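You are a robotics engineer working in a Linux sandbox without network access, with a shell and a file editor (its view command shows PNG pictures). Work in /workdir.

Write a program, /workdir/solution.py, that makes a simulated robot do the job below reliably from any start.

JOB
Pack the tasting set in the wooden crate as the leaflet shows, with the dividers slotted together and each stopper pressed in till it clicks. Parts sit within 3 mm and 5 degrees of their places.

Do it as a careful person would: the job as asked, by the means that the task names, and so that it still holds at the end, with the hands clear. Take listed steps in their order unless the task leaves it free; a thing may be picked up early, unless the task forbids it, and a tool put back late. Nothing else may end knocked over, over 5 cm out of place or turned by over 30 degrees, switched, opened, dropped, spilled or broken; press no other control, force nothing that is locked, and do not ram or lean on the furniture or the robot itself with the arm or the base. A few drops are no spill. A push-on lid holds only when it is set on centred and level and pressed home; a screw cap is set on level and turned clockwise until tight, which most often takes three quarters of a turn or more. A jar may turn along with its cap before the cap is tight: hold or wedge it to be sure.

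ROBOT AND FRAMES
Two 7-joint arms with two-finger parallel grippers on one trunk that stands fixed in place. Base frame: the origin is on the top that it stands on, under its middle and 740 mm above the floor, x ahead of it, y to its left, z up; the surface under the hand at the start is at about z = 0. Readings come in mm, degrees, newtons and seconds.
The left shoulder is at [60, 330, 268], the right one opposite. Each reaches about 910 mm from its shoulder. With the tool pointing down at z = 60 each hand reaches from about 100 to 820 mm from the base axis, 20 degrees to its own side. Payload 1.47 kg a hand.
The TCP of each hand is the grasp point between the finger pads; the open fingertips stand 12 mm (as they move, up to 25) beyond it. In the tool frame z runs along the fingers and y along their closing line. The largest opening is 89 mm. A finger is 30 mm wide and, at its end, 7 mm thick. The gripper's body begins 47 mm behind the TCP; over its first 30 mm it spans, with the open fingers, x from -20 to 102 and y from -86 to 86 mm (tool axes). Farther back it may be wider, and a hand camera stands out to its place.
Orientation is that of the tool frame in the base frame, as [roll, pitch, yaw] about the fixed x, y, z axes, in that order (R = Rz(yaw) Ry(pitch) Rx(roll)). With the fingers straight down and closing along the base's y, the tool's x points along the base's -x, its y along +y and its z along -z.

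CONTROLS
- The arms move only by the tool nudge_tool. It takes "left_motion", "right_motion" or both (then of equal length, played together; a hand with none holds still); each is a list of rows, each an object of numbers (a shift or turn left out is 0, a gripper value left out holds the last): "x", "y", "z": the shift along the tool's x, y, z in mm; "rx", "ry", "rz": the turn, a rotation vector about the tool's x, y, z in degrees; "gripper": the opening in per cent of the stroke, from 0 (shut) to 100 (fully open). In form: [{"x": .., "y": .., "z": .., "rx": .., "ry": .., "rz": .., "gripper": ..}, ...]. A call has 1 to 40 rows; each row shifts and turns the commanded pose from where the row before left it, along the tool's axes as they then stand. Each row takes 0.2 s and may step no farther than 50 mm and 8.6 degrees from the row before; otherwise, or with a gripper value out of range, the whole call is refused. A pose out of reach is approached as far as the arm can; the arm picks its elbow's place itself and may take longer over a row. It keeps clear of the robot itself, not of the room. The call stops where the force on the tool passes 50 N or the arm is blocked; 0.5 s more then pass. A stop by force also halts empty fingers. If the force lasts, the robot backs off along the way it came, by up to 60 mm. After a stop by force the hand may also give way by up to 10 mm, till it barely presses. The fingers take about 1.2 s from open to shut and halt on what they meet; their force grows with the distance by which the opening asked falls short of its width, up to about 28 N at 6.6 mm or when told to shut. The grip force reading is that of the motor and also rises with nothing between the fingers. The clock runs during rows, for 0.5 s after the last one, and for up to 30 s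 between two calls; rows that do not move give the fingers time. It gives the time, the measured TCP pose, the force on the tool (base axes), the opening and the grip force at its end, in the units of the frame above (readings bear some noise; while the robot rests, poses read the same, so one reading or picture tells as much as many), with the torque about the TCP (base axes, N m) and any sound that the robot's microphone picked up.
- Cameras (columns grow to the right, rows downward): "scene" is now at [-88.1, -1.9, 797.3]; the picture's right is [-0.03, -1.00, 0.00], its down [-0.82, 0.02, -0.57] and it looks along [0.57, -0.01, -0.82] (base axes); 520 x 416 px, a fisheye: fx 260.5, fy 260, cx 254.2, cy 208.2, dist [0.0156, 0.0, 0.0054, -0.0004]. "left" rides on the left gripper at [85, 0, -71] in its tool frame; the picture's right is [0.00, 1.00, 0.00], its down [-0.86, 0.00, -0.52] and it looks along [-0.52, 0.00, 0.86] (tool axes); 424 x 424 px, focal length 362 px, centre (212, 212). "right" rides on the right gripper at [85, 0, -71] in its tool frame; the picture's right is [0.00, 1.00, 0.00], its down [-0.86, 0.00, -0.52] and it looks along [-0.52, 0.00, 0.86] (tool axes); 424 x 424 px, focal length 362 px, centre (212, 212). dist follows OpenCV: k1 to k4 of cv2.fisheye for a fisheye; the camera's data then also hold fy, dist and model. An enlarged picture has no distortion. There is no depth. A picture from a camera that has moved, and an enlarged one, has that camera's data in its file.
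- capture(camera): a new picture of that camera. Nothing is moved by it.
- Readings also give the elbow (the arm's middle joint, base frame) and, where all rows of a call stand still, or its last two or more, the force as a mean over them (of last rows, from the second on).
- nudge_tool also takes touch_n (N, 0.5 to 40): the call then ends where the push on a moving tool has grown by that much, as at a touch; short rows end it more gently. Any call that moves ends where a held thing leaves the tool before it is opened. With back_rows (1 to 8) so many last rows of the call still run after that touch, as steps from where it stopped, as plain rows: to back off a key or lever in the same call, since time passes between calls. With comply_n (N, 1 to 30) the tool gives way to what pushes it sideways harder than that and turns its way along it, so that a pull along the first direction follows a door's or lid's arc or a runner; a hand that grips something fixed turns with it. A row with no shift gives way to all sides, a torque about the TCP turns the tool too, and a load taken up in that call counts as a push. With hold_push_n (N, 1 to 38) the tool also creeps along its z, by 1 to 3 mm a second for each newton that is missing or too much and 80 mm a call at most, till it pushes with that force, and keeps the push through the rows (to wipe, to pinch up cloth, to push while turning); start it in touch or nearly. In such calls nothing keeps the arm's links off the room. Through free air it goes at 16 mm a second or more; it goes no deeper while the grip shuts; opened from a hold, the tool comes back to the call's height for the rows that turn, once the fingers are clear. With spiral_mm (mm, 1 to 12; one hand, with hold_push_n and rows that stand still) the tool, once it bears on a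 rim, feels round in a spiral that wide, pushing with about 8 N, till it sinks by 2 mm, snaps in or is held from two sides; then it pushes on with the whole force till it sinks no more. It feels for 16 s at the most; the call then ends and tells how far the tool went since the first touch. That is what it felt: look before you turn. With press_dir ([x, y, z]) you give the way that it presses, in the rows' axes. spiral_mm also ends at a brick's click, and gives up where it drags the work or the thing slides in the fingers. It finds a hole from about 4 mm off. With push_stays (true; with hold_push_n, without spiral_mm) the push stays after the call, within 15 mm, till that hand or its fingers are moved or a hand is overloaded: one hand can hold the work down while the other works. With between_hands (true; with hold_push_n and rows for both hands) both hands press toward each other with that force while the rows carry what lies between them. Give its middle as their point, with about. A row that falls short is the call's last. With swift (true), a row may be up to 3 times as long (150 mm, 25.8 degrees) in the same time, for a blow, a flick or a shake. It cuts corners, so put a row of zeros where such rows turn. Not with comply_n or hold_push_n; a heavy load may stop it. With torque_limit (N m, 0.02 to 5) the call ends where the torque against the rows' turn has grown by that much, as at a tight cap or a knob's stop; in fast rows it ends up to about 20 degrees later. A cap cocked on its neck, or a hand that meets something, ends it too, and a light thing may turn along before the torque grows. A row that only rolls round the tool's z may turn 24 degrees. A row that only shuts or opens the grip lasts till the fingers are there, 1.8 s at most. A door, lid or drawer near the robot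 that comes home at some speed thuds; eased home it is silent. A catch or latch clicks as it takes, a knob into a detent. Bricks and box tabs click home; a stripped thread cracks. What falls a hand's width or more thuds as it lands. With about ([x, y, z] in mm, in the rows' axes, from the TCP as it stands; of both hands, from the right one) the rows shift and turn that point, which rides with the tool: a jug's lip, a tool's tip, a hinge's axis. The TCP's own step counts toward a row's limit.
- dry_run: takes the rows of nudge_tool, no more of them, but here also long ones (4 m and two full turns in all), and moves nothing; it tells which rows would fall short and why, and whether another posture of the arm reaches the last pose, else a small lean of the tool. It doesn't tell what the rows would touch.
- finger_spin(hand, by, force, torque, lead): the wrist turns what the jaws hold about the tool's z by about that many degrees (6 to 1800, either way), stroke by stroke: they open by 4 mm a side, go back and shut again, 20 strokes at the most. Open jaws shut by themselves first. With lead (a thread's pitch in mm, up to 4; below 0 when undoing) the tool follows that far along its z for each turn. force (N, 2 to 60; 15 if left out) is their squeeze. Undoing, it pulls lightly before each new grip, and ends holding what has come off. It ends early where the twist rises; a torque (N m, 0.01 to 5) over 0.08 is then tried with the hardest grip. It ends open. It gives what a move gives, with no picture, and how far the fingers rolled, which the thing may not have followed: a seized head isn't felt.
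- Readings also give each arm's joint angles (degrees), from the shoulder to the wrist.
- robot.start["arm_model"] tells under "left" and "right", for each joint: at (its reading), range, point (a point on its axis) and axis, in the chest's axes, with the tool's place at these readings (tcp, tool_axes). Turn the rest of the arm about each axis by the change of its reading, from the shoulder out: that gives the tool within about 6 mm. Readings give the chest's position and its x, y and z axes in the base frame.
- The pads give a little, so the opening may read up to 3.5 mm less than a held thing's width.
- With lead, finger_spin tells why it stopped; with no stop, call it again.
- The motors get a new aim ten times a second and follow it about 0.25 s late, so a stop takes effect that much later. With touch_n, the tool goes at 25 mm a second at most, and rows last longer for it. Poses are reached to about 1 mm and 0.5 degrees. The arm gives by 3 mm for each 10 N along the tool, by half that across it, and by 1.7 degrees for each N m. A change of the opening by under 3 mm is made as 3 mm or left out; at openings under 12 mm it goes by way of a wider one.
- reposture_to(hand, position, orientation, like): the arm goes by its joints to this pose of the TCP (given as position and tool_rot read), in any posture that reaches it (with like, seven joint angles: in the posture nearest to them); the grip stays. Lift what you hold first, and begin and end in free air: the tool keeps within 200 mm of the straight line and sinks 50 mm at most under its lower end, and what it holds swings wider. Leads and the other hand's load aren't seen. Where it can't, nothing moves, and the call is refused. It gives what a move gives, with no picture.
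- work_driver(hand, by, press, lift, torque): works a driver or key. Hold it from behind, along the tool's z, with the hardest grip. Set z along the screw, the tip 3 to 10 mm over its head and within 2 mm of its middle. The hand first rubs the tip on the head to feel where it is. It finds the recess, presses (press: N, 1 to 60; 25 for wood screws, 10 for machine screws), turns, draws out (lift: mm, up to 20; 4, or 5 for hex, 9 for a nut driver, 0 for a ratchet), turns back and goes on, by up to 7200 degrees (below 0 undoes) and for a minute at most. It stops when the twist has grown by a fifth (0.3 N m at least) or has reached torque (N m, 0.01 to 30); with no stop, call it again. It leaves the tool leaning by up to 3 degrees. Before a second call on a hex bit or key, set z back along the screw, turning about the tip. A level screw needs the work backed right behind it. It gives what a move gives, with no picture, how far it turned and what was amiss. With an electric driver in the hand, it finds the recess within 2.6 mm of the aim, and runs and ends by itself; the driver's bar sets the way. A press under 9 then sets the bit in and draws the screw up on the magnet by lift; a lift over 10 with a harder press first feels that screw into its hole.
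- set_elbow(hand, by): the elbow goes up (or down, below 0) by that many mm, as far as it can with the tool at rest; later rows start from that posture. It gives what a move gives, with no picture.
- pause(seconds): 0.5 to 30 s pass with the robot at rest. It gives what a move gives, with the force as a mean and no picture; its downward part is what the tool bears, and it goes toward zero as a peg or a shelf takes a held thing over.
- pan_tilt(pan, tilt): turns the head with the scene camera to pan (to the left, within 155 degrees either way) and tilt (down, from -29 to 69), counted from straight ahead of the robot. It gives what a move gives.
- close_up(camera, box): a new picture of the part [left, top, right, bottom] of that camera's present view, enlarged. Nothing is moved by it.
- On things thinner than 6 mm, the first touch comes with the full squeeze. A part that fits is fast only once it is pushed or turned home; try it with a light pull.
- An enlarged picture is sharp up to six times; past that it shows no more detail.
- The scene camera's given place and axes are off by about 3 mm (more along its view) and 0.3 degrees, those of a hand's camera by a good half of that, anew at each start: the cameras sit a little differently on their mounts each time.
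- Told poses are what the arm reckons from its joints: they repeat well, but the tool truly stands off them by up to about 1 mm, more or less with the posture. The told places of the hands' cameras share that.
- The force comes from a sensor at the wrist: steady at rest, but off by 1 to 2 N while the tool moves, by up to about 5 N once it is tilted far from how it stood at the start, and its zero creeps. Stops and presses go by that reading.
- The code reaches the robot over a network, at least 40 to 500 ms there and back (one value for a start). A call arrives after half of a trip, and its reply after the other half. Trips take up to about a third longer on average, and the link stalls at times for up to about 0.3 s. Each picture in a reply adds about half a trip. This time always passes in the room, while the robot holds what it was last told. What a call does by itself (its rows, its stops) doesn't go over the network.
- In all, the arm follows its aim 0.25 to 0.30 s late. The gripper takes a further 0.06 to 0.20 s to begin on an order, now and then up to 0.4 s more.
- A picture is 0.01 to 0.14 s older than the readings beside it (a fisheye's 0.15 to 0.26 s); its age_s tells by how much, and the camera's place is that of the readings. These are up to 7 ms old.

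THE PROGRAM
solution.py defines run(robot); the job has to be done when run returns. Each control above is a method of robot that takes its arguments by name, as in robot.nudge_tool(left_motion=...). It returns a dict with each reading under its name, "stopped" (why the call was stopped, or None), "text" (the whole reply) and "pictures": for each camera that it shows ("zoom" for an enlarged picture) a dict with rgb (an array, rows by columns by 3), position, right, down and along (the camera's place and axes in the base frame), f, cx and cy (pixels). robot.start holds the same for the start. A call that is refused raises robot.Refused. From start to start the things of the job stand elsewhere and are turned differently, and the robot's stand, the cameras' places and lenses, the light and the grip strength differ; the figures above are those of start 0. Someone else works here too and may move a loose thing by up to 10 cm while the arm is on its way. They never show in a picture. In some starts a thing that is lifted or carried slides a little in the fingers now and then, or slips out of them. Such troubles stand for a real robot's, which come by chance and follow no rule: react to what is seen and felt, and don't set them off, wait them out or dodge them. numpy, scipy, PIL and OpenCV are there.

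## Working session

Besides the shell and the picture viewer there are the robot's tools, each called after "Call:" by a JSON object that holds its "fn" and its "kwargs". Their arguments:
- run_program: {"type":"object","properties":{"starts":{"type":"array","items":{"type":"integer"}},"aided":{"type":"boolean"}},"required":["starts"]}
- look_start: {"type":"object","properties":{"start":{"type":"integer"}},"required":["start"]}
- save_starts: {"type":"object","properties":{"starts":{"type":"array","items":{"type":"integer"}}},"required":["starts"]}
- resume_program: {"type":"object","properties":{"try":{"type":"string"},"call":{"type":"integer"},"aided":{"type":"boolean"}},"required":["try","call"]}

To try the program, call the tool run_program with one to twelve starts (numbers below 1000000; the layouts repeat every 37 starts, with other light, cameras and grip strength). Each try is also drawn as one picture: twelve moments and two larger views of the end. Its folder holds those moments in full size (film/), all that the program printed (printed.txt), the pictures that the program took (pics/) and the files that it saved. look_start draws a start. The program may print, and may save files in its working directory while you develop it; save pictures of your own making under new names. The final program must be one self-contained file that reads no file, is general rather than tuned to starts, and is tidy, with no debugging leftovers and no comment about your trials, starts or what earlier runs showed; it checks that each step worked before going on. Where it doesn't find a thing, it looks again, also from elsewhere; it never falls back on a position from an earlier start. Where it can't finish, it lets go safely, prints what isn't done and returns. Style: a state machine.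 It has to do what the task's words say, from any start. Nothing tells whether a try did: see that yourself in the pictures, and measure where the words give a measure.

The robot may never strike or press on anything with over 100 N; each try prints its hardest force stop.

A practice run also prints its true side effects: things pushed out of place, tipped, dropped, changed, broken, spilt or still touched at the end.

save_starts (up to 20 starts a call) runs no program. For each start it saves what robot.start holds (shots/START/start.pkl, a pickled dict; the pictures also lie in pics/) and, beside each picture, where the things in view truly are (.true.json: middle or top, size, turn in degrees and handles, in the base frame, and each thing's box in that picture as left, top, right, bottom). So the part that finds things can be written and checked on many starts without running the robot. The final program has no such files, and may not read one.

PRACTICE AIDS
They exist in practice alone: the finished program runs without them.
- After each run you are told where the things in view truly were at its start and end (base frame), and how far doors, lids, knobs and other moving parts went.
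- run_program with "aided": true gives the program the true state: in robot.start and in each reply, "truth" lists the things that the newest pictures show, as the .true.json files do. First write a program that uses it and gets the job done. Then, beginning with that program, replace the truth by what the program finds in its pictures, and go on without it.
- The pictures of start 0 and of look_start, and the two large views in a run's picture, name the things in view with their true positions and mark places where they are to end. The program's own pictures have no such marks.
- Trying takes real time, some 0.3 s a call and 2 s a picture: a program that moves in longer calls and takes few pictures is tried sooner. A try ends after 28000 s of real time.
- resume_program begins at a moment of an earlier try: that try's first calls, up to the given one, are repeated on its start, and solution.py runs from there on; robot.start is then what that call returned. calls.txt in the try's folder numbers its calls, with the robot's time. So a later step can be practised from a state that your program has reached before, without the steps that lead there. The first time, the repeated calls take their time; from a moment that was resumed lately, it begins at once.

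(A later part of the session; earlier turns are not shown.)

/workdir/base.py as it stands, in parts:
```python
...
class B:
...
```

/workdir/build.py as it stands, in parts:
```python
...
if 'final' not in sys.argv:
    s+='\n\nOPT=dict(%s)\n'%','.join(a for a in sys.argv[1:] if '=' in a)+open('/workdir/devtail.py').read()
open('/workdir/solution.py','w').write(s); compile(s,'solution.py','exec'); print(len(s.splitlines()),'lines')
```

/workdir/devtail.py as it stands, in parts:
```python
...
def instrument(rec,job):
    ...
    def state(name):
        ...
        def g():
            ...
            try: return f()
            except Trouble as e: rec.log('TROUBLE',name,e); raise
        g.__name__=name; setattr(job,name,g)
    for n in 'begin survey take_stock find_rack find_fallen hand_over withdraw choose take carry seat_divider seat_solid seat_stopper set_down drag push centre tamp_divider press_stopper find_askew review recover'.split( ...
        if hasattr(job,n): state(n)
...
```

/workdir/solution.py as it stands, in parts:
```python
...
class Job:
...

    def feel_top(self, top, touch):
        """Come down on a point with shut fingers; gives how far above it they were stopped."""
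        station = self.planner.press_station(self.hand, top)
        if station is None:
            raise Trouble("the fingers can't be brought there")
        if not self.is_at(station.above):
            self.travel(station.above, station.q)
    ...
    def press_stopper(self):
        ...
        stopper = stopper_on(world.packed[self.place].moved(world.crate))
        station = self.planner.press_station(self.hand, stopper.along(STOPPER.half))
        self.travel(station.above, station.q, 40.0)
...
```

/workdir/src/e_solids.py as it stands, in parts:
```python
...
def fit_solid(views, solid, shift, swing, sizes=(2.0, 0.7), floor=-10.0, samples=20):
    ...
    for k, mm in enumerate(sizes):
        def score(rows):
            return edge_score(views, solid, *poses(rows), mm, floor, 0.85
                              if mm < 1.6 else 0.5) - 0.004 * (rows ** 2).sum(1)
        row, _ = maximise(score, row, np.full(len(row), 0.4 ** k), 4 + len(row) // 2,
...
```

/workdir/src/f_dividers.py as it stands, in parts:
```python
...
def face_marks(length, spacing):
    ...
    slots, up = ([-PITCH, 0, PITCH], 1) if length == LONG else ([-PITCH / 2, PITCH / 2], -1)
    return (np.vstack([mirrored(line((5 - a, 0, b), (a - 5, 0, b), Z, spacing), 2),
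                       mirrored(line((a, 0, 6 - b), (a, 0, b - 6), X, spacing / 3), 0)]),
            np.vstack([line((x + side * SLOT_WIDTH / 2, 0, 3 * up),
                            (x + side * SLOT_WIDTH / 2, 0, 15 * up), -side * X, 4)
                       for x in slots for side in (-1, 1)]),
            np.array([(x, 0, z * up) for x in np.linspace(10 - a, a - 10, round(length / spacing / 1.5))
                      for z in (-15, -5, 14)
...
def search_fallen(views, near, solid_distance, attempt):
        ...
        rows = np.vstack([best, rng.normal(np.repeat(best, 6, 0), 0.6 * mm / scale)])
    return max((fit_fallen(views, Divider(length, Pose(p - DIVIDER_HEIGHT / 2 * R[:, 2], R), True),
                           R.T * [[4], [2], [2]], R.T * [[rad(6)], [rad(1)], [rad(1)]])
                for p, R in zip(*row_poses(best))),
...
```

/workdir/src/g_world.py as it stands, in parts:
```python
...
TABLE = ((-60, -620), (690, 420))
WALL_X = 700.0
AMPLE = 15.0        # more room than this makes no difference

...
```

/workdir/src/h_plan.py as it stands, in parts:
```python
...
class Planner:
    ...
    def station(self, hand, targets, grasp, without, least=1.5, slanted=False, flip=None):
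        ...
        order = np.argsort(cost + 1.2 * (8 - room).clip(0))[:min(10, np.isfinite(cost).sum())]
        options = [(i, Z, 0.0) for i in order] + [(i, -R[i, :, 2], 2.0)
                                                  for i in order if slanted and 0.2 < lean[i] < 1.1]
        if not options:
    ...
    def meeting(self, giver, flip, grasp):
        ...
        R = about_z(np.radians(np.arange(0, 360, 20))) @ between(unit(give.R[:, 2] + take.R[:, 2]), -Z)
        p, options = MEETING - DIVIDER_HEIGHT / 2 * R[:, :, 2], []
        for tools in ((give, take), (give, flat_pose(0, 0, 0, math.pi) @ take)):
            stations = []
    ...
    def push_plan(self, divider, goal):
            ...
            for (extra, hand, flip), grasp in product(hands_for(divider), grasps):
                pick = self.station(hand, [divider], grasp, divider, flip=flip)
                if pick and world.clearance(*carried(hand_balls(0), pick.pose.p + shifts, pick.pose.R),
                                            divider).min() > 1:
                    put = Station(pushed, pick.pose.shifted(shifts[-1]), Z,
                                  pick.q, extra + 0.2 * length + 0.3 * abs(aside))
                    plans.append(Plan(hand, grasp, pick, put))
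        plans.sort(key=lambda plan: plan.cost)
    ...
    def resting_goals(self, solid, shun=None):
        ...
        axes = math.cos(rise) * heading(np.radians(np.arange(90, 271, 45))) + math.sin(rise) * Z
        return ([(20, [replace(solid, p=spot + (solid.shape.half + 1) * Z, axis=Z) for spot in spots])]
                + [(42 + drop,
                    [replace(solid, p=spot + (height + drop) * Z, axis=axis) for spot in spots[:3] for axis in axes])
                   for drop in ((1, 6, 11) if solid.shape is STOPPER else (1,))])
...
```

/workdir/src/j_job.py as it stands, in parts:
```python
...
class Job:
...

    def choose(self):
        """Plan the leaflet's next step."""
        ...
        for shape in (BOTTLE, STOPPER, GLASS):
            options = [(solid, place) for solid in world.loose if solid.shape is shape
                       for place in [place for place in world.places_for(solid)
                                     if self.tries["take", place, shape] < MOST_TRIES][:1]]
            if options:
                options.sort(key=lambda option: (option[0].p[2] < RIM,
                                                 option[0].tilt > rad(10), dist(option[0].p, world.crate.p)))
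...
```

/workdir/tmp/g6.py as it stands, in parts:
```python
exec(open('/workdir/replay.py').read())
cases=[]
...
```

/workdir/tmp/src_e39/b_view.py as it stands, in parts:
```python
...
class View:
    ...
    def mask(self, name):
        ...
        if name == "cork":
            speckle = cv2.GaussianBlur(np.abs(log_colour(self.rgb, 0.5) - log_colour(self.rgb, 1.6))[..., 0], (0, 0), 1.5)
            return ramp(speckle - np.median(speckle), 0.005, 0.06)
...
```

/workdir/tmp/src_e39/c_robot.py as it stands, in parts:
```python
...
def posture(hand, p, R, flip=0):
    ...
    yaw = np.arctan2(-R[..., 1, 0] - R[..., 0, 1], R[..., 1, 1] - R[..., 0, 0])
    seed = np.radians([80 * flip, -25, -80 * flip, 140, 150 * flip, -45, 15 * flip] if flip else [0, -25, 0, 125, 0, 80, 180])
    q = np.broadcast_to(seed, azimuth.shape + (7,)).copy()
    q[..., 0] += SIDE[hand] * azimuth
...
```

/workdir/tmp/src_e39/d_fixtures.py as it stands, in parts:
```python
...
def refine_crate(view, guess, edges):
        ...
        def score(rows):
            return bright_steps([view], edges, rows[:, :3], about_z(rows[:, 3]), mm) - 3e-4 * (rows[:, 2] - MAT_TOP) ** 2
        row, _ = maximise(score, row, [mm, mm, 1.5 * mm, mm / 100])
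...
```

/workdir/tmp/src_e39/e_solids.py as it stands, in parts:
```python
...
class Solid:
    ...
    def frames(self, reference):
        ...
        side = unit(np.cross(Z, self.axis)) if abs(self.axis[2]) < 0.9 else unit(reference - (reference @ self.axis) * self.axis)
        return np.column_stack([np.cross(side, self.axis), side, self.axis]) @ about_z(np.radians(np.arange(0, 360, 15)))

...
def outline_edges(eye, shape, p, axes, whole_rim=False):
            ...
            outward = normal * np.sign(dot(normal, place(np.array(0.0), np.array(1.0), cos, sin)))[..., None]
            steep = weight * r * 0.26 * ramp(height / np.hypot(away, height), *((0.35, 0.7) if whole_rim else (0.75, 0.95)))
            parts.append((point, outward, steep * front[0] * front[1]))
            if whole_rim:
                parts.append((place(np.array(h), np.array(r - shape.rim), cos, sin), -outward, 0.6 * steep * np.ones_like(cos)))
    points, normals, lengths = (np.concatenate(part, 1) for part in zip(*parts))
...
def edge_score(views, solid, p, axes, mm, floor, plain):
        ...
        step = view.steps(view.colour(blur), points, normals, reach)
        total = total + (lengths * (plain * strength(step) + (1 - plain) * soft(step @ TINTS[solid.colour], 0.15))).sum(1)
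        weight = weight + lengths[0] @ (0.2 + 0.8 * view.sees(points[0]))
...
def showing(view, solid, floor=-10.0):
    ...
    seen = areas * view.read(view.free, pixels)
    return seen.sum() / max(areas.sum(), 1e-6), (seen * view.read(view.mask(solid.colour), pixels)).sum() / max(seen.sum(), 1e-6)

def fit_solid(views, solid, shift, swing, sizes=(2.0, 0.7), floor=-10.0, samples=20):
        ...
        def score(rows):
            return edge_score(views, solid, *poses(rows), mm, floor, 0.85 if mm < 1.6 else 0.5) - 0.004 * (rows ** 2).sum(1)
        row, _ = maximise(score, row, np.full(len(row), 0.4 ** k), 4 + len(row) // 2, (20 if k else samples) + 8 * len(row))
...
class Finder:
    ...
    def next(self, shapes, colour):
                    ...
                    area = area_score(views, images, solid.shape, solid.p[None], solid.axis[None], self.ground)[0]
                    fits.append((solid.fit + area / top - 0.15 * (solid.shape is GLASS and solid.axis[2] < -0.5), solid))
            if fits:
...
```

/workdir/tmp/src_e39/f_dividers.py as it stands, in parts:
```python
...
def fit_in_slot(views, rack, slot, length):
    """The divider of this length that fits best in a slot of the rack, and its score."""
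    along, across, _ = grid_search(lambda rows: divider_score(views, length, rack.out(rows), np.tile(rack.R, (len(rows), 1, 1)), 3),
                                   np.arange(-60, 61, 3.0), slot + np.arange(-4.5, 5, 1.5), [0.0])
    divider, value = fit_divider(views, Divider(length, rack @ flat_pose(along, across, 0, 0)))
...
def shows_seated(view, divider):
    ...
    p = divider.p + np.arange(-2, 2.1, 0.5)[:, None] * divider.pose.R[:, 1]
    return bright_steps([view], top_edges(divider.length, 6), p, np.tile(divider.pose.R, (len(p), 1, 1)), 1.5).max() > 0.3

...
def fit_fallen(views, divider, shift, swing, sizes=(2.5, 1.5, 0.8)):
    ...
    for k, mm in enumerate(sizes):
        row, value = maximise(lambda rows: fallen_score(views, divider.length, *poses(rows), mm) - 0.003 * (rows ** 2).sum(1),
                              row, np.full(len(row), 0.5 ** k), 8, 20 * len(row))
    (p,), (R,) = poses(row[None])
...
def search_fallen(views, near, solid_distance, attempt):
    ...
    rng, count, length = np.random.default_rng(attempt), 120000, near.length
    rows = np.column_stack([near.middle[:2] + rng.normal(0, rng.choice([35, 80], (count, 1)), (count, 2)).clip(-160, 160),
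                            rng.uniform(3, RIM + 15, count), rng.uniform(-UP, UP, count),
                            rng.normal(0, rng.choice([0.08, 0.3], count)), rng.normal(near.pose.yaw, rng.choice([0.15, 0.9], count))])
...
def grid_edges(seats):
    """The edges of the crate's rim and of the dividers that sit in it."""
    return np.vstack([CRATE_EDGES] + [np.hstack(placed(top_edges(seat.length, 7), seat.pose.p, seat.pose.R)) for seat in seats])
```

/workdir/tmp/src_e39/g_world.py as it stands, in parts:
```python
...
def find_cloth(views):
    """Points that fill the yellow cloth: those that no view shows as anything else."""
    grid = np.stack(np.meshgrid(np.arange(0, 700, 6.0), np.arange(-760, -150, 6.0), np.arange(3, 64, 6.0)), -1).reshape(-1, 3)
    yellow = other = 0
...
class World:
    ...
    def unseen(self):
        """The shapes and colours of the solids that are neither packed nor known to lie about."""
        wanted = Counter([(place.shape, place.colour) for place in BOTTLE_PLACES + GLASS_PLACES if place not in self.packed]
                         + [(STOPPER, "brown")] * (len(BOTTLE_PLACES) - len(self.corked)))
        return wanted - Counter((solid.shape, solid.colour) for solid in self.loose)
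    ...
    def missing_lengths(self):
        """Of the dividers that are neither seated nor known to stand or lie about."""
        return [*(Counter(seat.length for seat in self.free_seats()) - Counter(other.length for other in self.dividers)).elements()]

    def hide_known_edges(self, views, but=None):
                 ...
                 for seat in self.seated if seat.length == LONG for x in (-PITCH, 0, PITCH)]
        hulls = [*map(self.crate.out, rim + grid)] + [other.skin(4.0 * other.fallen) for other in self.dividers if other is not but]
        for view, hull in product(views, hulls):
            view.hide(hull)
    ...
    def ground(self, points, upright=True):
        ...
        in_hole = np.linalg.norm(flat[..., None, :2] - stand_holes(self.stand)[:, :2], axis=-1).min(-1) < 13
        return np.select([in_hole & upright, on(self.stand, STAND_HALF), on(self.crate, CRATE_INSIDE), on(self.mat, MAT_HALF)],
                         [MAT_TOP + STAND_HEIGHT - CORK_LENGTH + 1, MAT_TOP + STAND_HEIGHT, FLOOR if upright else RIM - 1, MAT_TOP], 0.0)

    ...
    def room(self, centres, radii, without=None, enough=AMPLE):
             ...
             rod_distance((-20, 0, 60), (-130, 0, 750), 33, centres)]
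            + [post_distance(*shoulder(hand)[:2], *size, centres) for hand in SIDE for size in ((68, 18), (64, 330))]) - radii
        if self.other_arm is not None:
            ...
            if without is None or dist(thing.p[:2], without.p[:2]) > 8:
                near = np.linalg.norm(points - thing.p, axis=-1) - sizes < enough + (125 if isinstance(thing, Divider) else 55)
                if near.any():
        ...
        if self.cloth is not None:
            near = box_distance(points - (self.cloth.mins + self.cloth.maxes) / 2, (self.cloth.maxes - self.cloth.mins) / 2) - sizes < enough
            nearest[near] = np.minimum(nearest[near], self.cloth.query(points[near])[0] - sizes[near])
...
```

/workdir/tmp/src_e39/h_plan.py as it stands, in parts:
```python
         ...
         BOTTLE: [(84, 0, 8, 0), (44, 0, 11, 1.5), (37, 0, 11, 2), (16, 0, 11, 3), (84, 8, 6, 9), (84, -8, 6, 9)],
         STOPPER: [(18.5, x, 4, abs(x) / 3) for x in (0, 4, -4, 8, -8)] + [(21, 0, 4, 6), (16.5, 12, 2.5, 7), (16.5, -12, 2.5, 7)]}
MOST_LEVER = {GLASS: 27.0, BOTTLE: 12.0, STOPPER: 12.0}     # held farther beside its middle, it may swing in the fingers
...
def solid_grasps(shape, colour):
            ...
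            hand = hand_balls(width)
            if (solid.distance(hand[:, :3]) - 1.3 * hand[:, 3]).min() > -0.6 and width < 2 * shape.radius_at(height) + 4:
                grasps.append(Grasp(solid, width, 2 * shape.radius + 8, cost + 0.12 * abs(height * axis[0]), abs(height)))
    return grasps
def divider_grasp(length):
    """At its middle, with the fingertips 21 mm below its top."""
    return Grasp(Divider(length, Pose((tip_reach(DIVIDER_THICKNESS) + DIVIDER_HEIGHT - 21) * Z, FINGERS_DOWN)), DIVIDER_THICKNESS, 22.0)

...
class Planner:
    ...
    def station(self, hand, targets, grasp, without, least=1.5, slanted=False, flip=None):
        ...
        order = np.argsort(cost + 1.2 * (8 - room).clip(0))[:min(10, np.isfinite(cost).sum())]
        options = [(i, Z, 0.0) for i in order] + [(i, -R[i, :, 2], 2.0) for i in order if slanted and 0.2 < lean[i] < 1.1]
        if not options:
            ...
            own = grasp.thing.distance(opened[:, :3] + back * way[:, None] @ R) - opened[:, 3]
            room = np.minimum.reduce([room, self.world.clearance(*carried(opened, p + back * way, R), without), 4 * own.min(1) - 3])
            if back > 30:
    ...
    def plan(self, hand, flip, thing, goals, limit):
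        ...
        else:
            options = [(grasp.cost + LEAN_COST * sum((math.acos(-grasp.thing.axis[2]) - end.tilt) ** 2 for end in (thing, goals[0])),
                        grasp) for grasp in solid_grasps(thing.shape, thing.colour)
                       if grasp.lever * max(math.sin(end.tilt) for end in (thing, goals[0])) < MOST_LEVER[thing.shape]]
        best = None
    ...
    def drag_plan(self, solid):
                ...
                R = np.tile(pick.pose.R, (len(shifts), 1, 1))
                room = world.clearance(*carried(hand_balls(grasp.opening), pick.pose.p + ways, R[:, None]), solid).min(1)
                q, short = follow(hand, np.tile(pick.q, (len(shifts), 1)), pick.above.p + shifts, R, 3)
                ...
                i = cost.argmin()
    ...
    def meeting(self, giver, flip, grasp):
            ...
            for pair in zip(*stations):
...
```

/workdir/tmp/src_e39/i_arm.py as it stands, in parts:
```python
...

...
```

```bash
cd /workdir; cat > tmp/e41.py <<'EOF'
import re,glob
def sub(part,*pairs):
    "old is matched with any white space"
    f=glob.glob('/workdir/src/%s_*.py'%part)[0]; s=open(f).read()
    for old,new in zip(pairs[::2],pairs[1::2]):
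        pat=r'\s+'.join(map(re.escape,old.split())); n=len(re.findall(pat,s))
        assert n==1,(n,old)
        s=re.sub(pat,lambda m:new.strip(),s)
    open(f,'w').write(s)
sub('b','speckle = cv2.GaussianBlur(np.abs(log_colour(self.rgb, 0.5) - log_colour(self.rgb, 1.6))[..., 0], (0, 0), 1.5)',
'''detail = np.abs(log_colour(self.rgb, 0.5) - log_colour(self.rgb, 1.6))[..., 0]
            speckle = cv2.GaussianBlur(detail, (0, 0), 1.5)''')
sub('c','''seed = np.radians([80 * flip, -25, -80 * flip, 140, 150 * flip, -45, 15 * flip] if flip else [0, -25, 0, 125, 0, 80, 180])
 q = np.broadcast_to(seed, azimuth.shape + (7,)).copy()''',
'''seed = [80 * flip, -25, -80 * flip, 140, 150 * flip, -45, 15 * flip] if flip else [0, -25, 0, 125, 0, 80, 180]
    q = np.broadcast_to(np.radians(seed), azimuth.shape + (7,)).copy()''')
sub('d','return bright_steps([view], edges, rows[:, :3], about_z(rows[:, 3]), mm) - 3e-4 * (rows[:, 2] - MAT_TOP) ** 2',
'''doubt = 3e-4 * (rows[:, 2] - MAT_TOP) ** 2
            return bright_steps([view], edges, rows[:, :3], about_z(rows[:, 3]), mm) - doubt''')
sub('e','return np.column_stack([np.cross(side, self.axis), side, self.axis]) @ about_z(np.radians(np.arange(0, 360, 15)))',
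'''first = np.column_stack([np.cross(side, self.axis), side, self.axis])
        return first @ about_z(np.radians(np.arange(0, 360, 15)))''',
'steep = weight * r * 0.26 * ramp(height / np.hypot(away, height), *((0.35, 0.7) if whole_rim else (0.75, 0.95)))',
'''shows_from = (0.35, 0.7) if whole_rim else (0.75, 0.95)
            steep = weight * r * 0.26 * ramp(height / np.hypot(away, height), *shows_from)''',
'parts.append((place(np.array(h), np.array(r - shape.rim), cos, sin), -outward, 0.6 * steep * np.ones_like(cos)))',
'''inner = place(np.array(h), np.array(r - shape.rim), cos, sin)
                parts.append((inner, -outward, 0.6 * steep * np.ones_like(cos)))''',
'total = total + (lengths * (plain * strength(step) + (1 - plain) * soft(step @ TINTS[solid.colour], 0.15))).sum(1)',
'''merit = plain * strength(step) + (1 - plain) * soft(step @ TINTS[solid.colour], 0.15)
        total = total + (lengths * merit).sum(1)''',
'return seen.sum() / max(areas.sum(), 1e-6), (seen * view.read(view.mask(solid.colour), pixels)).sum() / max(seen.sum(), 1e-6)',
'''coloured = seen * view.read(view.mask(solid.colour), pixels)
    return seen.sum() / max(areas.sum(), 1e-6), coloured.sum() / max(seen.sum(), 1e-6)''',
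'return edge_score(views, solid, *poses(rows), mm, floor, 0.85 if mm < 1.6 else 0.5) - 0.004 * (rows ** 2).sum(1)',
'''part = 0.85 if mm < 1.6 else 0.5
            return edge_score(views, solid, *poses(rows), mm, floor, part) - 0.004 * (rows ** 2).sum(1)''',
'''low, high = self.region grid = np.stack(np.meshgrid(np.arange(low[0], high[0], step), np.arange(low[1], high[1], step), [0.0]), -1)[:, :, 0]''',
'''xs, ys = (np.arange(low, high, step) for low, high in zip(*self.region))
        grid = np.stack(np.meshgrid(xs, ys, [0.0]), -1)[:, :, 0]''',
'fits.append((solid.fit + area / top - 0.15 * (solid.shape is GLASS and solid.axis[2] < -0.5), solid))',
'''upturned = solid.shape is GLASS and solid.axis[2] < -0.5
                    fits.append((solid.fit + area / top - 0.15 * upturned, solid))''')
sub('f','''along, across, _ = grid_search(lambda rows: divider_score(views, length, rack.out(rows), np.tile(rack.R, (len(rows), 1, 1)), 3),
 np.arange(-60, 61, 3.0), slot + np.arange(-4.5, 5, 1.5), [0.0])''',
'''def score(rows):
        return divider_score(views, length, rack.out(rows), np.tile(rack.R, (len(rows), 1, 1)), 3)
    along, across, _ = grid_search(score, np.arange(-60, 61, 3.0), slot + np.arange(-4.5, 5, 1.5), [0.0])''',
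'return bright_steps([view], top_edges(divider.length, 6), p, np.tile(divider.pose.R, (len(p), 1, 1)), 1.5).max() > 0.3',
'''R = np.tile(divider.pose.R, (len(p), 1, 1))
    return bright_steps([view], top_edges(divider.length, 6), p, R, 1.5).max() > 0.3''',
'''return (np.vstack([mirrored(line((5 - a, 0, b), (a - 5, 0, b), Z, spacing), 2),
 mirrored(line((a, 0, 6 - b), (a, 0, b - 6), X, spacing / 3), 0)]),
 np.vstack([line((x + side * SLOT_WIDTH / 2, 0, 3 * up), (x + side * SLOT_WIDTH / 2, 0, 15 * up), -side * X, 4)
 for x in slots for side in (-1, 1)]),
 np.array([(x, 0, z * up) for x in np.linspace(10 - a, a - 10, round(length / spacing / 1.5)) for z in (-15, -5, 14)
 if z < 0 or np.abs(x - np.array(slots)).min() > 9]))''',
'''outline = [mirrored(line((5 - a, 0, b), (a - 5, 0, b), Z, spacing), 2),
               mirrored(line((a, 0, 6 - b), (a, 0, b - 6), X, spacing / 3), 0)]
    sides = [line((x + side * SLOT_WIDTH / 2, 0, 3 * up), (x + side * SLOT_WIDTH / 2, 0, 15 * up), -side * X, 4)
             for x in slots for side in (-1, 1)]
    face = [(x, 0, z * up) for x in np.linspace(10 - a, a - 10, round(length / spacing / 1.5)) for z in (-15, -5, 14)
            if z < 0 or np.abs(x - np.array(slots)).min() > 9]
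    return np.vstack(outline), np.vstack(sides), np.array(face)''',
'''row, value = maximise(lambda rows: fallen_score(views, divider.length, *poses(rows), mm) - 0.003 * (rows ** 2).sum(1),
 row, np.full(len(row), 0.5 ** k), 8, 20 * len(row))''',
'''def score(rows):
            return fallen_score(views, divider.length, *poses(rows), mm) - 0.003 * (rows ** 2).sum(1)
        row, value = maximise(score, row, np.full(len(row), 0.5 ** k), 8, 20 * len(row))''',
'''rows = np.column_stack([near.middle[:2] + rng.normal(0, rng.choice([35, 80], (count, 1)), (count, 2)).clip(-160, 160),
 rng.uniform(3, RIM + 15, count),''',
'''scatter = rng.normal(0, rng.choice([35, 80], (count, 1)), (count, 2)).clip(-160, 160)
    rows = np.column_stack([near.middle[:2] + scatter, rng.uniform(3, RIM + 15, count),''',
'''return max((fit_fallen(views, Divider(length, Pose(p - DIVIDER_HEIGHT / 2 * R[:, 2], R), True),
 R.T * [[4], [2], [2]], R.T * [[rad(6)], [rad(1)], [rad(1)]]) for p, R in zip(*row_poses(best))), key=lambda fit: fit[1])''',
'''fits = [fit_fallen(views, Divider(length, Pose(p - DIVIDER_HEIGHT / 2 * R[:, 2], R), True),
                       R.T * [[4], [2], [2]], R.T * [[rad(6)], [rad(1)], [rad(1)]]) for p, R in zip(*row_poses(best))]
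    return max(fits, key=lambda fit: fit[1])''',
'return np.vstack([CRATE_EDGES] + [np.hstack(placed(top_edges(seat.length, 7), seat.pose.p, seat.pose.R)) for seat in seats])',
'''tops = [np.hstack(placed(top_edges(seat.length, 7), seat.pose.p, seat.pose.R)) for seat in seats]
    return np.vstack([CRATE_EDGES, *tops])''')
sub('g','grid = np.stack(np.meshgrid(np.arange(0, 700, 6.0), np.arange(-760, -150, 6.0), np.arange(3, 64, 6.0)), -1).reshape(-1, 3)',
'''ticks = np.arange(0, 700, 6.0), np.arange(-760, -150, 6.0), np.arange(3, 64, 6.0)
    grid = np.stack(np.meshgrid(*ticks), -1).reshape(-1, 3)''',
'''wanted = Counter([(place.shape, place.colour) for place in BOTTLE_PLACES + GLASS_PLACES if place not in self.packed]
 + [(STOPPER, "brown")] * (len(BOTTLE_PLACES) - len(self.corked))) return wanted - Counter(''',
'''wanted = [(place.shape, place.colour) for place in BOTTLE_PLACES + GLASS_PLACES if place not in self.packed]
        wanted += [(STOPPER, "brown")] * (len(BOTTLE_PLACES) - len(self.corked))
        return Counter(wanted) - Counter(''',
'return [*(Counter(seat.length for seat in self.free_seats()) - Counter(other.length for other in self.dividers)).elements()]',
'''wanted = Counter(seat.length for seat in self.free_seats())
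        return list((wanted - Counter(other.length for other in self.dividers)).elements())''',
'''hulls = [*map(self.crate.out, rim + grid)] + [other.skin(4.0 * other.fallen) for other in self.dividers if other is not but]
 for view, hull in product(views, hulls):''',
'''others = [other.skin(4.0 * other.fallen) for other in self.dividers if other is not but]
        for view, hull in product(views, [*map(self.crate.out, rim + grid), *others]):''',
'''return np.select([in_hole & upright, on(self.stand, STAND_HALF), on(self.crate, CRATE_INSIDE), on(self.mat, MAT_HALF)],
 [MAT_TOP + STAND_HEIGHT - CORK_LENGTH + 1, MAT_TOP + STAND_HEIGHT, FLOOR if upright else RIM - 1, MAT_TOP], 0.0)''',
'''levels = [(in_hole & upright, MAT_TOP + STAND_HEIGHT - CORK_LENGTH + 1),
                  (on(self.stand, STAND_HALF), MAT_TOP + STAND_HEIGHT),
                  (on(self.crate, CRATE_INSIDE), FLOOR if upright else RIM - 1),
                  (on(self.mat, MAT_HALF), MAT_TOP)]
        return np.select(*zip(*levels), 0.0)''',
'''+ [post_distance(*shoulder(hand)[:2], *size, centres) for hand in SIDE for size in ((68, 18), (64, 330))]) - radii''',
'''+ [post_distance(*shoulder(hand)[:2], *size, centres) for hand, size in product(SIDE, ARM_POSTS)]) - radii''',
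'WALL_X = 700.0','''WALL_X = 700.0
ARM_POSTS = ((68, 18), (64, 330))       # radius and height of each arm's foot and post''',
'near = np.linalg.norm(points - thing.p, axis=-1) - sizes < enough + (125 if isinstance(thing, Divider) else 55)',
'''extent = 125 if isinstance(thing, Divider) else 55
                near = np.linalg.norm(points - thing.p, axis=-1) - sizes < enough + extent''',
'near = box_distance(points - (self.cloth.mins + self.cloth.maxes) / 2, (self.cloth.maxes - self.cloth.mins) / 2) - sizes < enough',
'''least, most = self.cloth.mins, self.cloth.maxes
            near = box_distance(points - (least + most) / 2, (most - least) / 2) - sizes < enough''')
sub('h','''STOPPER: [(18.5, x, 4, abs(x) / 3) for x in (0, 4, -4, 8, -8)] + [(21, 0, 4, 6), (16.5, 12, 2.5, 7), (16.5, -12, 2.5, 7)]}''',
'''STOPPER: [*((18.5, x, 4, abs(x) / 3) for x in (0, 4, -4, 8, -8)),
                   (21, 0, 4, 6), (16.5, 12, 2.5, 7), (16.5, -12, 2.5, 7)]}''',
'''if (solid.distance(hand[:, :3]) - 1.3 * hand[:, 3]).min() > -0.6 and width < 2 * shape.radius_at(height) + 4:
 grasps.append(Grasp(solid, width, 2 * shape.radius + 8, cost + 0.12 * abs(height * axis[0]), abs(height)))''',
'''room, opening = (solid.distance(hand[:, :3]) - 1.3 * hand[:, 3]).min(), 2 * shape.radius + 8
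            if room > -0.6 and width < 2 * shape.radius_at(height) + 4:
                grasps.append(Grasp(solid, width, opening, cost + 0.12 * abs(height * axis[0]), abs(height)))''',
'return Grasp(Divider(length, Pose((tip_reach(DIVIDER_THICKNESS) + DIVIDER_HEIGHT - 21) * Z, FINGERS_DOWN)), DIVIDER_THICKNESS, 22.0)',
'''foot = (tip_reach(DIVIDER_THICKNESS) + DIVIDER_HEIGHT - 21) * Z
    return Grasp(Divider(length, Pose(foot, FINGERS_DOWN)), DIVIDER_THICKNESS, 22.0)''',
'options = [(i, Z, 0.0) for i in order] + [(i, -R[i, :, 2], 2.0) for i in order if slanted and 0.2 < lean[i] < 1.1]',
'''options = [(i, Z, 0.0) for i in order]
        options += [(i, -R[i, :, 2], 2.0) for i in order if slanted and 0.2 < lean[i] < 1.1]''',
'room = np.minimum.reduce([room, self.world.clearance(*carried(opened, p + back * way, R), without), 4 * own.min(1) - 3])',
'''others = self.world.clearance(*carried(opened, p + back * way, R), without)
            room = np.minimum.reduce([room, others, 4 * own.min(1) - 3])''',
'''options = [(grasp.cost + LEAN_COST * sum((math.acos(-grasp.thing.axis[2]) - end.tilt) ** 2 for end in (thing, goals[0])),
 grasp) for grasp in solid_grasps(thing.shape, thing.colour)
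 if grasp.lever * max(math.sin(end.tilt) for end in (thing, goals[0])) < MOST_LEVER[thing.shape]]''',
'''tilts = np.array([thing.tilt, goals[0].tilt])
            options = [(grasp.cost + LEAN_COST * ((math.acos(-grasp.thing.axis[2]) - tilts) ** 2).sum(), grasp)
                       for grasp in solid_grasps(thing.shape, thing.colour)
                       if grasp.lever * np.sin(tilts).max() < MOST_LEVER[thing.shape]]''',
'room = world.clearance(*carried(hand_balls(grasp.opening), pick.pose.p + ways, R[:, None]), solid).min(1)',
'''swept = carried(hand_balls(grasp.opening), pick.pose.p + ways, R[:, None])
                room = world.clearance(*swept, solid).min(1)''',
'put = Station(replace(solid, p=solid.p + shifts[i]), pick.pose.shifted(shifts[i]), pick.way, q[i], cost[i])',
'''dragged = replace(solid, p=solid.p + shifts[i])
                put = Station(dragged, pick.pose.shifted(shifts[i]), pick.way, q[i], cost[i])''',
'''stations.append([Station(Divider(grasp.thing.length, Pose(p[i], R[i])), Pose(at[i], axes[i]), ways[i], q[i], cost)
 for i, cost in enumerate(costs)])''',
'''stations.append([*map(Station, dividers, map(Pose, at, axes), ways, q, costs)])''',
'''p, options = MEETING - DIVIDER_HEIGHT / 2 * R[:, :, 2], []''',
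'''p, options = MEETING - DIVIDER_HEIGHT / 2 * R[:, :, 2], []
        dividers = [Divider(grasp.thing.length, pose) for pose in map(Pose, p, R)]''',
'pushed, shifts = divider.moved(Pose(length * way, np.eye(3))), np.linspace(0.2, 1, 5)[:, None] * (length + 4) * way',
'''pushed = divider.moved(Pose(length * way, np.eye(3)))
            shifts = np.linspace(0.2, 1, 5)[:, None] * (length + 4) * way''',
'''pick = self.station(hand, [divider], grasp, divider, flip=flip)
 if pick and world.clearance(*carried(hand_balls(0), pick.pose.p + shifts, pick.pose.R), divider).min() > 1:
 put = Station(pushed, pick.pose.shifted(shifts[-1]), Z, pick.q, extra + 0.2 * length + 0.3 * abs(aside))
 plans.append(Plan(hand, grasp, pick, put))''',
'''pick = self.station(hand, [divider], grasp, divider, flip=flip)
                swept = pick and carried(hand_balls(0), pick.pose.p + shifts, pick.pose.R)
                if pick and world.clearance(*swept, divider).min() > 1:
                    cost = extra + 0.2 * length + 0.3 * abs(aside)
                    put = Station(pushed, pick.pose.shifted(shifts[-1]), Z, pick.q, cost)
                    plans.append(Plan(hand, grasp, pick, put))''',
'''return ([(20, [replace(solid, p=spot + (solid.shape.half + 1) * Z, axis=Z) for spot in spots])]
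 + [(42 + drop, [replace(solid, p=spot + (height + drop) * Z, axis=axis) for spot in spots[:3] for axis in axes])
 for drop in ((1, 6, 11) if solid.shape is STOPPER else (1,))])''',
'''stages = [(20, [replace(solid, p=spot + (solid.shape.half + 1) * Z, axis=Z) for spot in spots])]
        for drop in (1, 6, 11) if solid.shape is STOPPER else (1,):
            lying = [replace(solid, p=spot + (height + drop) * Z, axis=axis) for spot in spots[:3] for axis in axes]
            stages.append((42 + drop, lying))
        return stages''',
'''for least, level in product((12, min(ends, 12) - 2), lowest + np.array([0, 20, 45, 75, 110, 150, 200, 260])):''',
'''levels = lowest + np.array([0, 20, 45, 75, 110, 150, 200, 260])
            for least, level in product((12, min(ends, 12) - 2), levels):''')
sub('i','''picks = np.unique(np.r_[0, 1, np.linspace(0, len(poses) - 1, 36).astype(int), len(poses) - 2].clip(0, len(poses) - 1))''',
'''last = len(poses) - 1
        picks = np.unique(np.r_[0, 1, np.linspace(0, last, 36).astype(int), last - 1].clip(0, last))''',
'''picture = self.robot.close_up(camera=camera, box=[*map(float, centre - reach), *map(float, centre + reach)])["pictures"]["zoom"]''',
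'''box = [*map(float, centre - reach), *map(float, centre + reach)]
            picture = self.robot.close_up(camera=camera, box=box)["pictures"]["zoom"]''',
'''return Shot(camera, picture, *({hand: read(hand) for hand in SIDE} for read in (self.arms.joints, self.arms.tool, self.arms.gap)))''',
'''readers = self.arms.joints, self.arms.tool, self.arms.gap
        return Shot(camera, picture, *({hand: read(hand) for hand in SIDE} for read in readers))''')
sub('j','''path = self.planner.route(hand, pose, q, load, floor or self.world.skyline()) or self.planner.route(hand, pose, q, load, RIM + 8)''',
'''path = (self.planner.route(hand, pose, q, load, floor or self.world.skyline())
                    or self.planner.route(hand, pose, q, load, RIM + 8))''',
'''high = Pose(shoulder(hand) + reach * outward, tool_down(near.yaw + rad(twist))).at_height(SWING_HEIGHT + rise)''',
'''high = Pose(shoulder(hand) + reach * outward, tool_down(near.yaw + rad(twist)))
            high = high.at_height(SWING_HEIGHT + rise)''',
'''self.world.other_arm = np.vstack([limb_balls(hand, arms.joints(hand), arms.gap(hand)), *load]) + [0, 0, 0, BERTH]''',
'''limb = limb_balls(hand, arms.joints(hand), arms.gap(hand))
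        self.world.other_arm = np.vstack([limb, *load]) + [0, 0, 0, BERTH]''',
'''(near, value), (far, far_value) = (fit_divider([one], thing) for one in (view, self.eyes.look("scene", thing.p, 170)))''',
'''near, value = fit_divider([view], thing)
            far, far_value = fit_divider([self.eyes.look("scene", thing.p, 170)], thing)''',
'''views += self.eyes.calibrate(self.shots_from([camera_pose(x, y - 125, 275, 90, 62), camera_pose(x - 110, y, 300, 10, 66)]))''',
'''poses = camera_pose(x, y - 125, 275, 90, 62), camera_pose(x - 110, y, 300, 10, 66)
        views += self.eyes.calibrate(self.shots_from(poses))''',
'''options = [(divider, seat) for divider in world.dividers for seat in seats if divider.length == seat.length == seats[0].length]
 options.sort(key=lambda option: (not option[0].fallen, sum(dist(option[0].p, other.p) < 1.3 * RACK_PITCH for other in world.dividers),
 *(dist(p, shoulder("left")) for p in (option[0].p, world.crate.out(option[1].p)))))
 return self.plan_for(options)''',
'''options = [(divider, seat) for divider, seat in product(world.dividers, seats)
                       if divider.length == seat.length == seats[0].length]
            return self.plan_for(sorted(options, key=lambda option: self.divider_rank(*option)))''',
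'''def choose(self):''',
'''def divider_rank(self, divider, seat):
        """Fallen dividers come first, then those with few neighbours, then those near the left arm."""
        neighbours = sum(dist(divider.p, other.p) < 1.3 * RACK_PITCH for other in self.world.dividers)
        reaches = (dist(p, shoulder("left")) for p in (divider.p, self.world.crate.out(seat.p)))
        return not divider.fallen, neighbours, *reaches

    def choose(self):''')
EOF
python3 tmp/e41.py; awk 'length>120{print FILENAME": "$0}' src/*.py; diff tmp/src_e39/j_job.py src/j_job.py | grep '^>' | cut -c3- | sed -n '/divider_rank(self/,$p'; diff tmp/src_e39/h_plan.py src/h_plan.py | grep '^>' | cut -c3- | tail -12
```

```text
    def divider_rank(self, divider, seat):
        """Fallen dividers come first, then those with few neighbours, then those near the left arm."""
        neighbours = sum(dist(divider.p, other.p) < 1.3 * RACK_PITCH for other in self.world.dividers)
        reaches = (dist(p, shoulder("left")) for p in (divider.p, self.world.crate.out(seat.p)))
        return not divider.fallen, neighbours, *reaches

            options = [(divider, seat) for divider, seat in product(world.dividers, seats)
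                       if divider.length == seat.length == seats[0].length]
            return self.plan_for(sorted(options, key=lambda option: self.divider_rank(*option)))
                       for place in [place for place in world.places_for(solid)
                                     if self.tries["take", place, shape] < MOST_TRIES][:1]]
                options.sort(key=lambda option: (option[0].p[2] < RIM,
                                                 option[0].tilt > rad(10), dist(option[0].p, world.crate.p)))
        """Take the first of these things that can be brought to its place, or nearer; else clear the way to one."""
                plan = dist(other.p,
                            thing.p) < 170 and self.planner.best_plan(other, self.planner.resting_goals(other, thing))
        self.grasp = replace(grasp, thing=grasp.thing.moved(Pose(aside, np.eye(3))),
                             width=grasp.width if self.waiting else gap)
        if isinstance(thing, Divider):
            return self.seat_divider
        return self.seat_stopper if thing.shape is STOPPER else self.seat_solid
        astray = world.missing_lengths() or any(other.fallen for other in world.dividers)
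        return self.find_rack if astray else self.choose
        finder = Finder(views, lambda points, upright=True: np.full(points.shape[:-1], mouth[2]),
                        (mouth[:2] - 25, mouth[:2] + 25))
        for drop in (1, 6, 11) if solid.shape is STOPPER else (1,):
            lying = [replace(solid, p=spot + (height + drop) * Z, axis=axis) for spot in spots[:3] for axis in axes]
            stages.append((42 + drop, lying))
        return stages
            cost += np.where(apart < rad(30), np.inf,
                             12 * (rad(110) - apart).clip(0) * any(pose is other for other in taken))
            q = np.vstack(knots[:1] + [np.linspace(a, b, 2 + int(np.abs(a - b).max() / rad(4)))[1:]
                                       for a, b in zip(knots, knots[1:])])
            levels = lowest + np.array([0, 20, 45, 75, 110, 150, 200, 260])
            for least, level in product((12, min(ends, 12) - 2), levels):
                needed = min(ends, 12) - 2 if level < p[[0, -1], 2].max() else least
                if room.min() > min(ends, 8) - 2 and room[4:-4].min() > needed:
```

```bash
cd /workdir; sed -n '1,9p' tmp/e41.py > tmp/wsub.py; cat > tmp/e42.py <<'EOF'
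exec(open('/workdir/tmp/wsub.py').read())
sub('j','''options = [(solid, place) for solid in world.loose if solid.shape is shape
 for place in [place for place in world.places_for(solid) if self.tries["take", place, shape] < MOST_TRIES][:1]]
 if options:
 options.sort(key=lambda option: (option[0].p[2] < RIM, option[0].tilt > rad(10), dist(option[0].p, world.crate.p)))
 return self.plan_for(options)''',
'''solids = sorted((solid for solid in world.loose if solid.shape is shape), key=self.solid_rank)
            if options := [(solid, place) for solid in solids for place in self.hopeful_places(solid)[:1]]:
                return self.plan_for(options)''',
'def choose(self):','''def solid_rank(self, solid):
        """Solids on the crate come first, then those that stand, then those near the crate."""
        return solid.p[2] < RIM, solid.tilt > rad(10), dist(solid.p, self.world.crate.p)

    def hopeful_places(self, solid):
        return [place for place in self.world.places_for(solid) if self.tries["take", place, solid.shape] < MOST_TRIES]

    def choose(self):''',
'''plan = dist(other.p, thing.p) < 170 and self.planner.best_plan(other, self.planner.resting_goals(other, thing))
 if plan and self.tries["clear", thing] < 3:
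 self.plan, self.place = plan, None
 self.tries["clear", thing] += 1
 return self.take''',
'''if dist(other.p, thing.p) < 170 and self.tries["clear", thing] < 3:
                    if plan := self.planner.best_plan(other, self.planner.resting_goals(other, thing)):
                        self.plan, self.place = plan, None
                        self.tries["clear", thing] += 1
                        return self.take''')
EOF
python3 tmp/e42.py; awk 'length>120{print FILENAME": "$0}' src/*.py; python3 build.py most=10
cat > tmp/same.py <<'EOF'
"replays runs and compares every call's arguments"
exec(open('/workdir/replay.py').read())
def flat(x):
    if isinstance(x,dict): return [v for k in sorted(x) for v in flat(x[k])]
    if isinstance(x,(list,tuple)): return [v for y in x for v in flat(y)]
    return [float(x)] if isinstance(x,(int,float)) else []
for run in sys.argv[1:]:
    job,fake=replay(run); worst=0; bad=None
    for i,((n,k,_),(m,l,_)) in enumerate(zip(job.robot.calls,fake.calls)):
        a,b=flat(k),flat(l); d=np.abs(np.subtract(a,b)).max(initial=0) if len(a)==len(b) else 999
        if d>0.05 and bad is None: bad=(i,n,d)
        worst=max(worst,d)
    print(run,len(job.robot.calls),len(fake.calls),'worst %.4f'%worst,bad,flush=True)
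EOF
(python3 tmp/same.py 045_start235 045_start230 > tmp/s1.txt 2>&1 &); timeout 560 python3 tmp/same.py 045_start233 045_start229 2>&1 | grep -v Trouble; grep -v Trouble tmp/s1.txt
```

```text
2956 lines
The tasting set is packed.
045_start233 1385 1385 worst 0.0000 None
The tasting set is packed.
045_start229 1347 1347 worst 0.0000 None
The tasting set is packed.
045_start235 1296 1296 worst 0.0000 None
The tasting set is packed.
045_start230 1087 1087 worst 0.0000 None
```

```bash
cd /workdir; cat > tmp/e43.py <<'EOF'
exec(open('/workdir/tmp/wsub.py').read())
sub('j','''except (Trouble, self.robot.Refused) as trouble: print(f"Trouble in state''',
'''except Exception as trouble:        # also a call that is refused, or a fit that comes to nothing
                print(f"Trouble in state''',
'''def feel_top(self, top, touch):
 """Come down on a point with shut fingers; gives how far above it they were stopped."""
 station = self.planner.press_station(self.hand, top)
 if station is None:
 raise Trouble("the fingers can't be brought there")
''','''def station_over(self, top):
        station = self.planner.press_station(self.hand, top)
        if station is None:
            raise Trouble("the fingers can't be brought there")
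        return station

    def feel_top(self, top, touch):
        """Come down on a point with shut fingers; gives how far above it they were stopped."""
        station = self.station_over(top)
''','station = self.planner.press_station(self.hand, stopper.along(STOPPER.half))','station = self.station_over(stopper.along(STOPPER.half))')
s=open('/workdir/devtail.py').read()
s=s.replace("""            except Trouble as e: rec.log('TROUBLE',name,e); raise
""","""            except Trouble as e: rec.log('TROUBLE',name,e); raise
            except Exception: rec.log('TROUBLE BUG',traceback.format_exc()); print('BUG'); raise
""")
open('/workdir/devtail.py','w').write(s)
EOF
python3 tmp/e43.py; python3 build.py final; cat > tmp/lint.py <<'EOF'
import ast,symtable,builtins,re
src=open('/workdir/solution.py').read(); tree=ast.parse(src); top=symtable.symtable(src,'s','exec')
G={s.get_name() for s in top.get_symbols() if s.is_assigned() or s.is_imported() or s.is_namespace()}
def walk(t):
    def free(t): return {n for c in t.get_children() for n in ([s.get_name() for s in c.get_symbols() if s.is_free()]+list(free(c)))}
    for s in t.get_symbols():
        n=s.get_name()
        if s.is_global() and n not in G and not hasattr(builtins,n): print('undefined',n,t.get_name())
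        if t.get_type()=='function' and s.is_local() and not s.is_referenced() and n not in free(t) and n not in('_','self','.0'): print('unused',n,'in',t.get_name())
    for c in t.get_children(): walk(c)
walk(top)
names=[n.name for n in ast.walk(tree) if isinstance(n,(ast.FunctionDef,ast.ClassDef))]+list(G)+[n.attr for n in ast.walk(tree) if isinstance(n,ast.Attribute) and isinstance(n.ctx,ast.Store)]
for n in sorted(set(names)):
    if len(re.findall(r'\b%s\b'%n,src))<2 and not n.startswith('__'): print('once',n)
EOF
python3 tmp/lint.py; grep -n -i -E "start[s ]|trial|run[s ]|tried|truth|debug" solution.py | grep -E '#|"""' | cut -c1-140; python3 build.py most=10
```

```text
2843 lines
unused spacing in box_points
unused elbow in arm_balls
unused foot in hide_robot
unused a in capsule
unused b in capsule
unused radius in capsule
unused score in grid_search
unused R in score
unused spacing in __init__
unused grow in silhouette
unused frame in silhouette
unused around in silhouette
unused near in next
unused views in find_dividers
unused rack in find_dividers
unused lengths in find_dividers
unused slot in find_dividers
unused fit in find_dividers
unused up in face_marks
unused function in in_parts
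unused but in hide_known_edges
unused a in hide_known_edges
unused b in hide_known_edges
unused c in hide_known_edges
unused d in hide_known_edges
unused divider in grasps_at
unused tips in grasps_at
unused forward_way in grasps_at
unused width in grasps_at
unused opening in grasps_at
unused x in arm_room
unused slanted in station
unused tilts in plan
unused extra in rescue_plan
unused flip in rescue_plan
unused put in rescue_plan
unused pick in rescue_plan
unused height in resting_goals
unused axes in resting_goals
unused R in shift
unused read in genexpr
unused load in work_free
unused inspected in take_stock
unused upright in lambda
543:    """The crate's frame: x runs along its rows to the leaflet's right, y to the back row."""
602:    """A solid of revolution. Heights count from its middle; its outline runs from the foot to the top."""
906:            for start in np.roll(starts, -score(starts).argmax(), axis=0)[::8]:      # the best one, and its reverse
1138:        if mm == 4:     # from here on its slots count, so it is also tried one slot farther and upside down
1796:        """Run rows; tells whether a touch ended them."""
2961 lines
```

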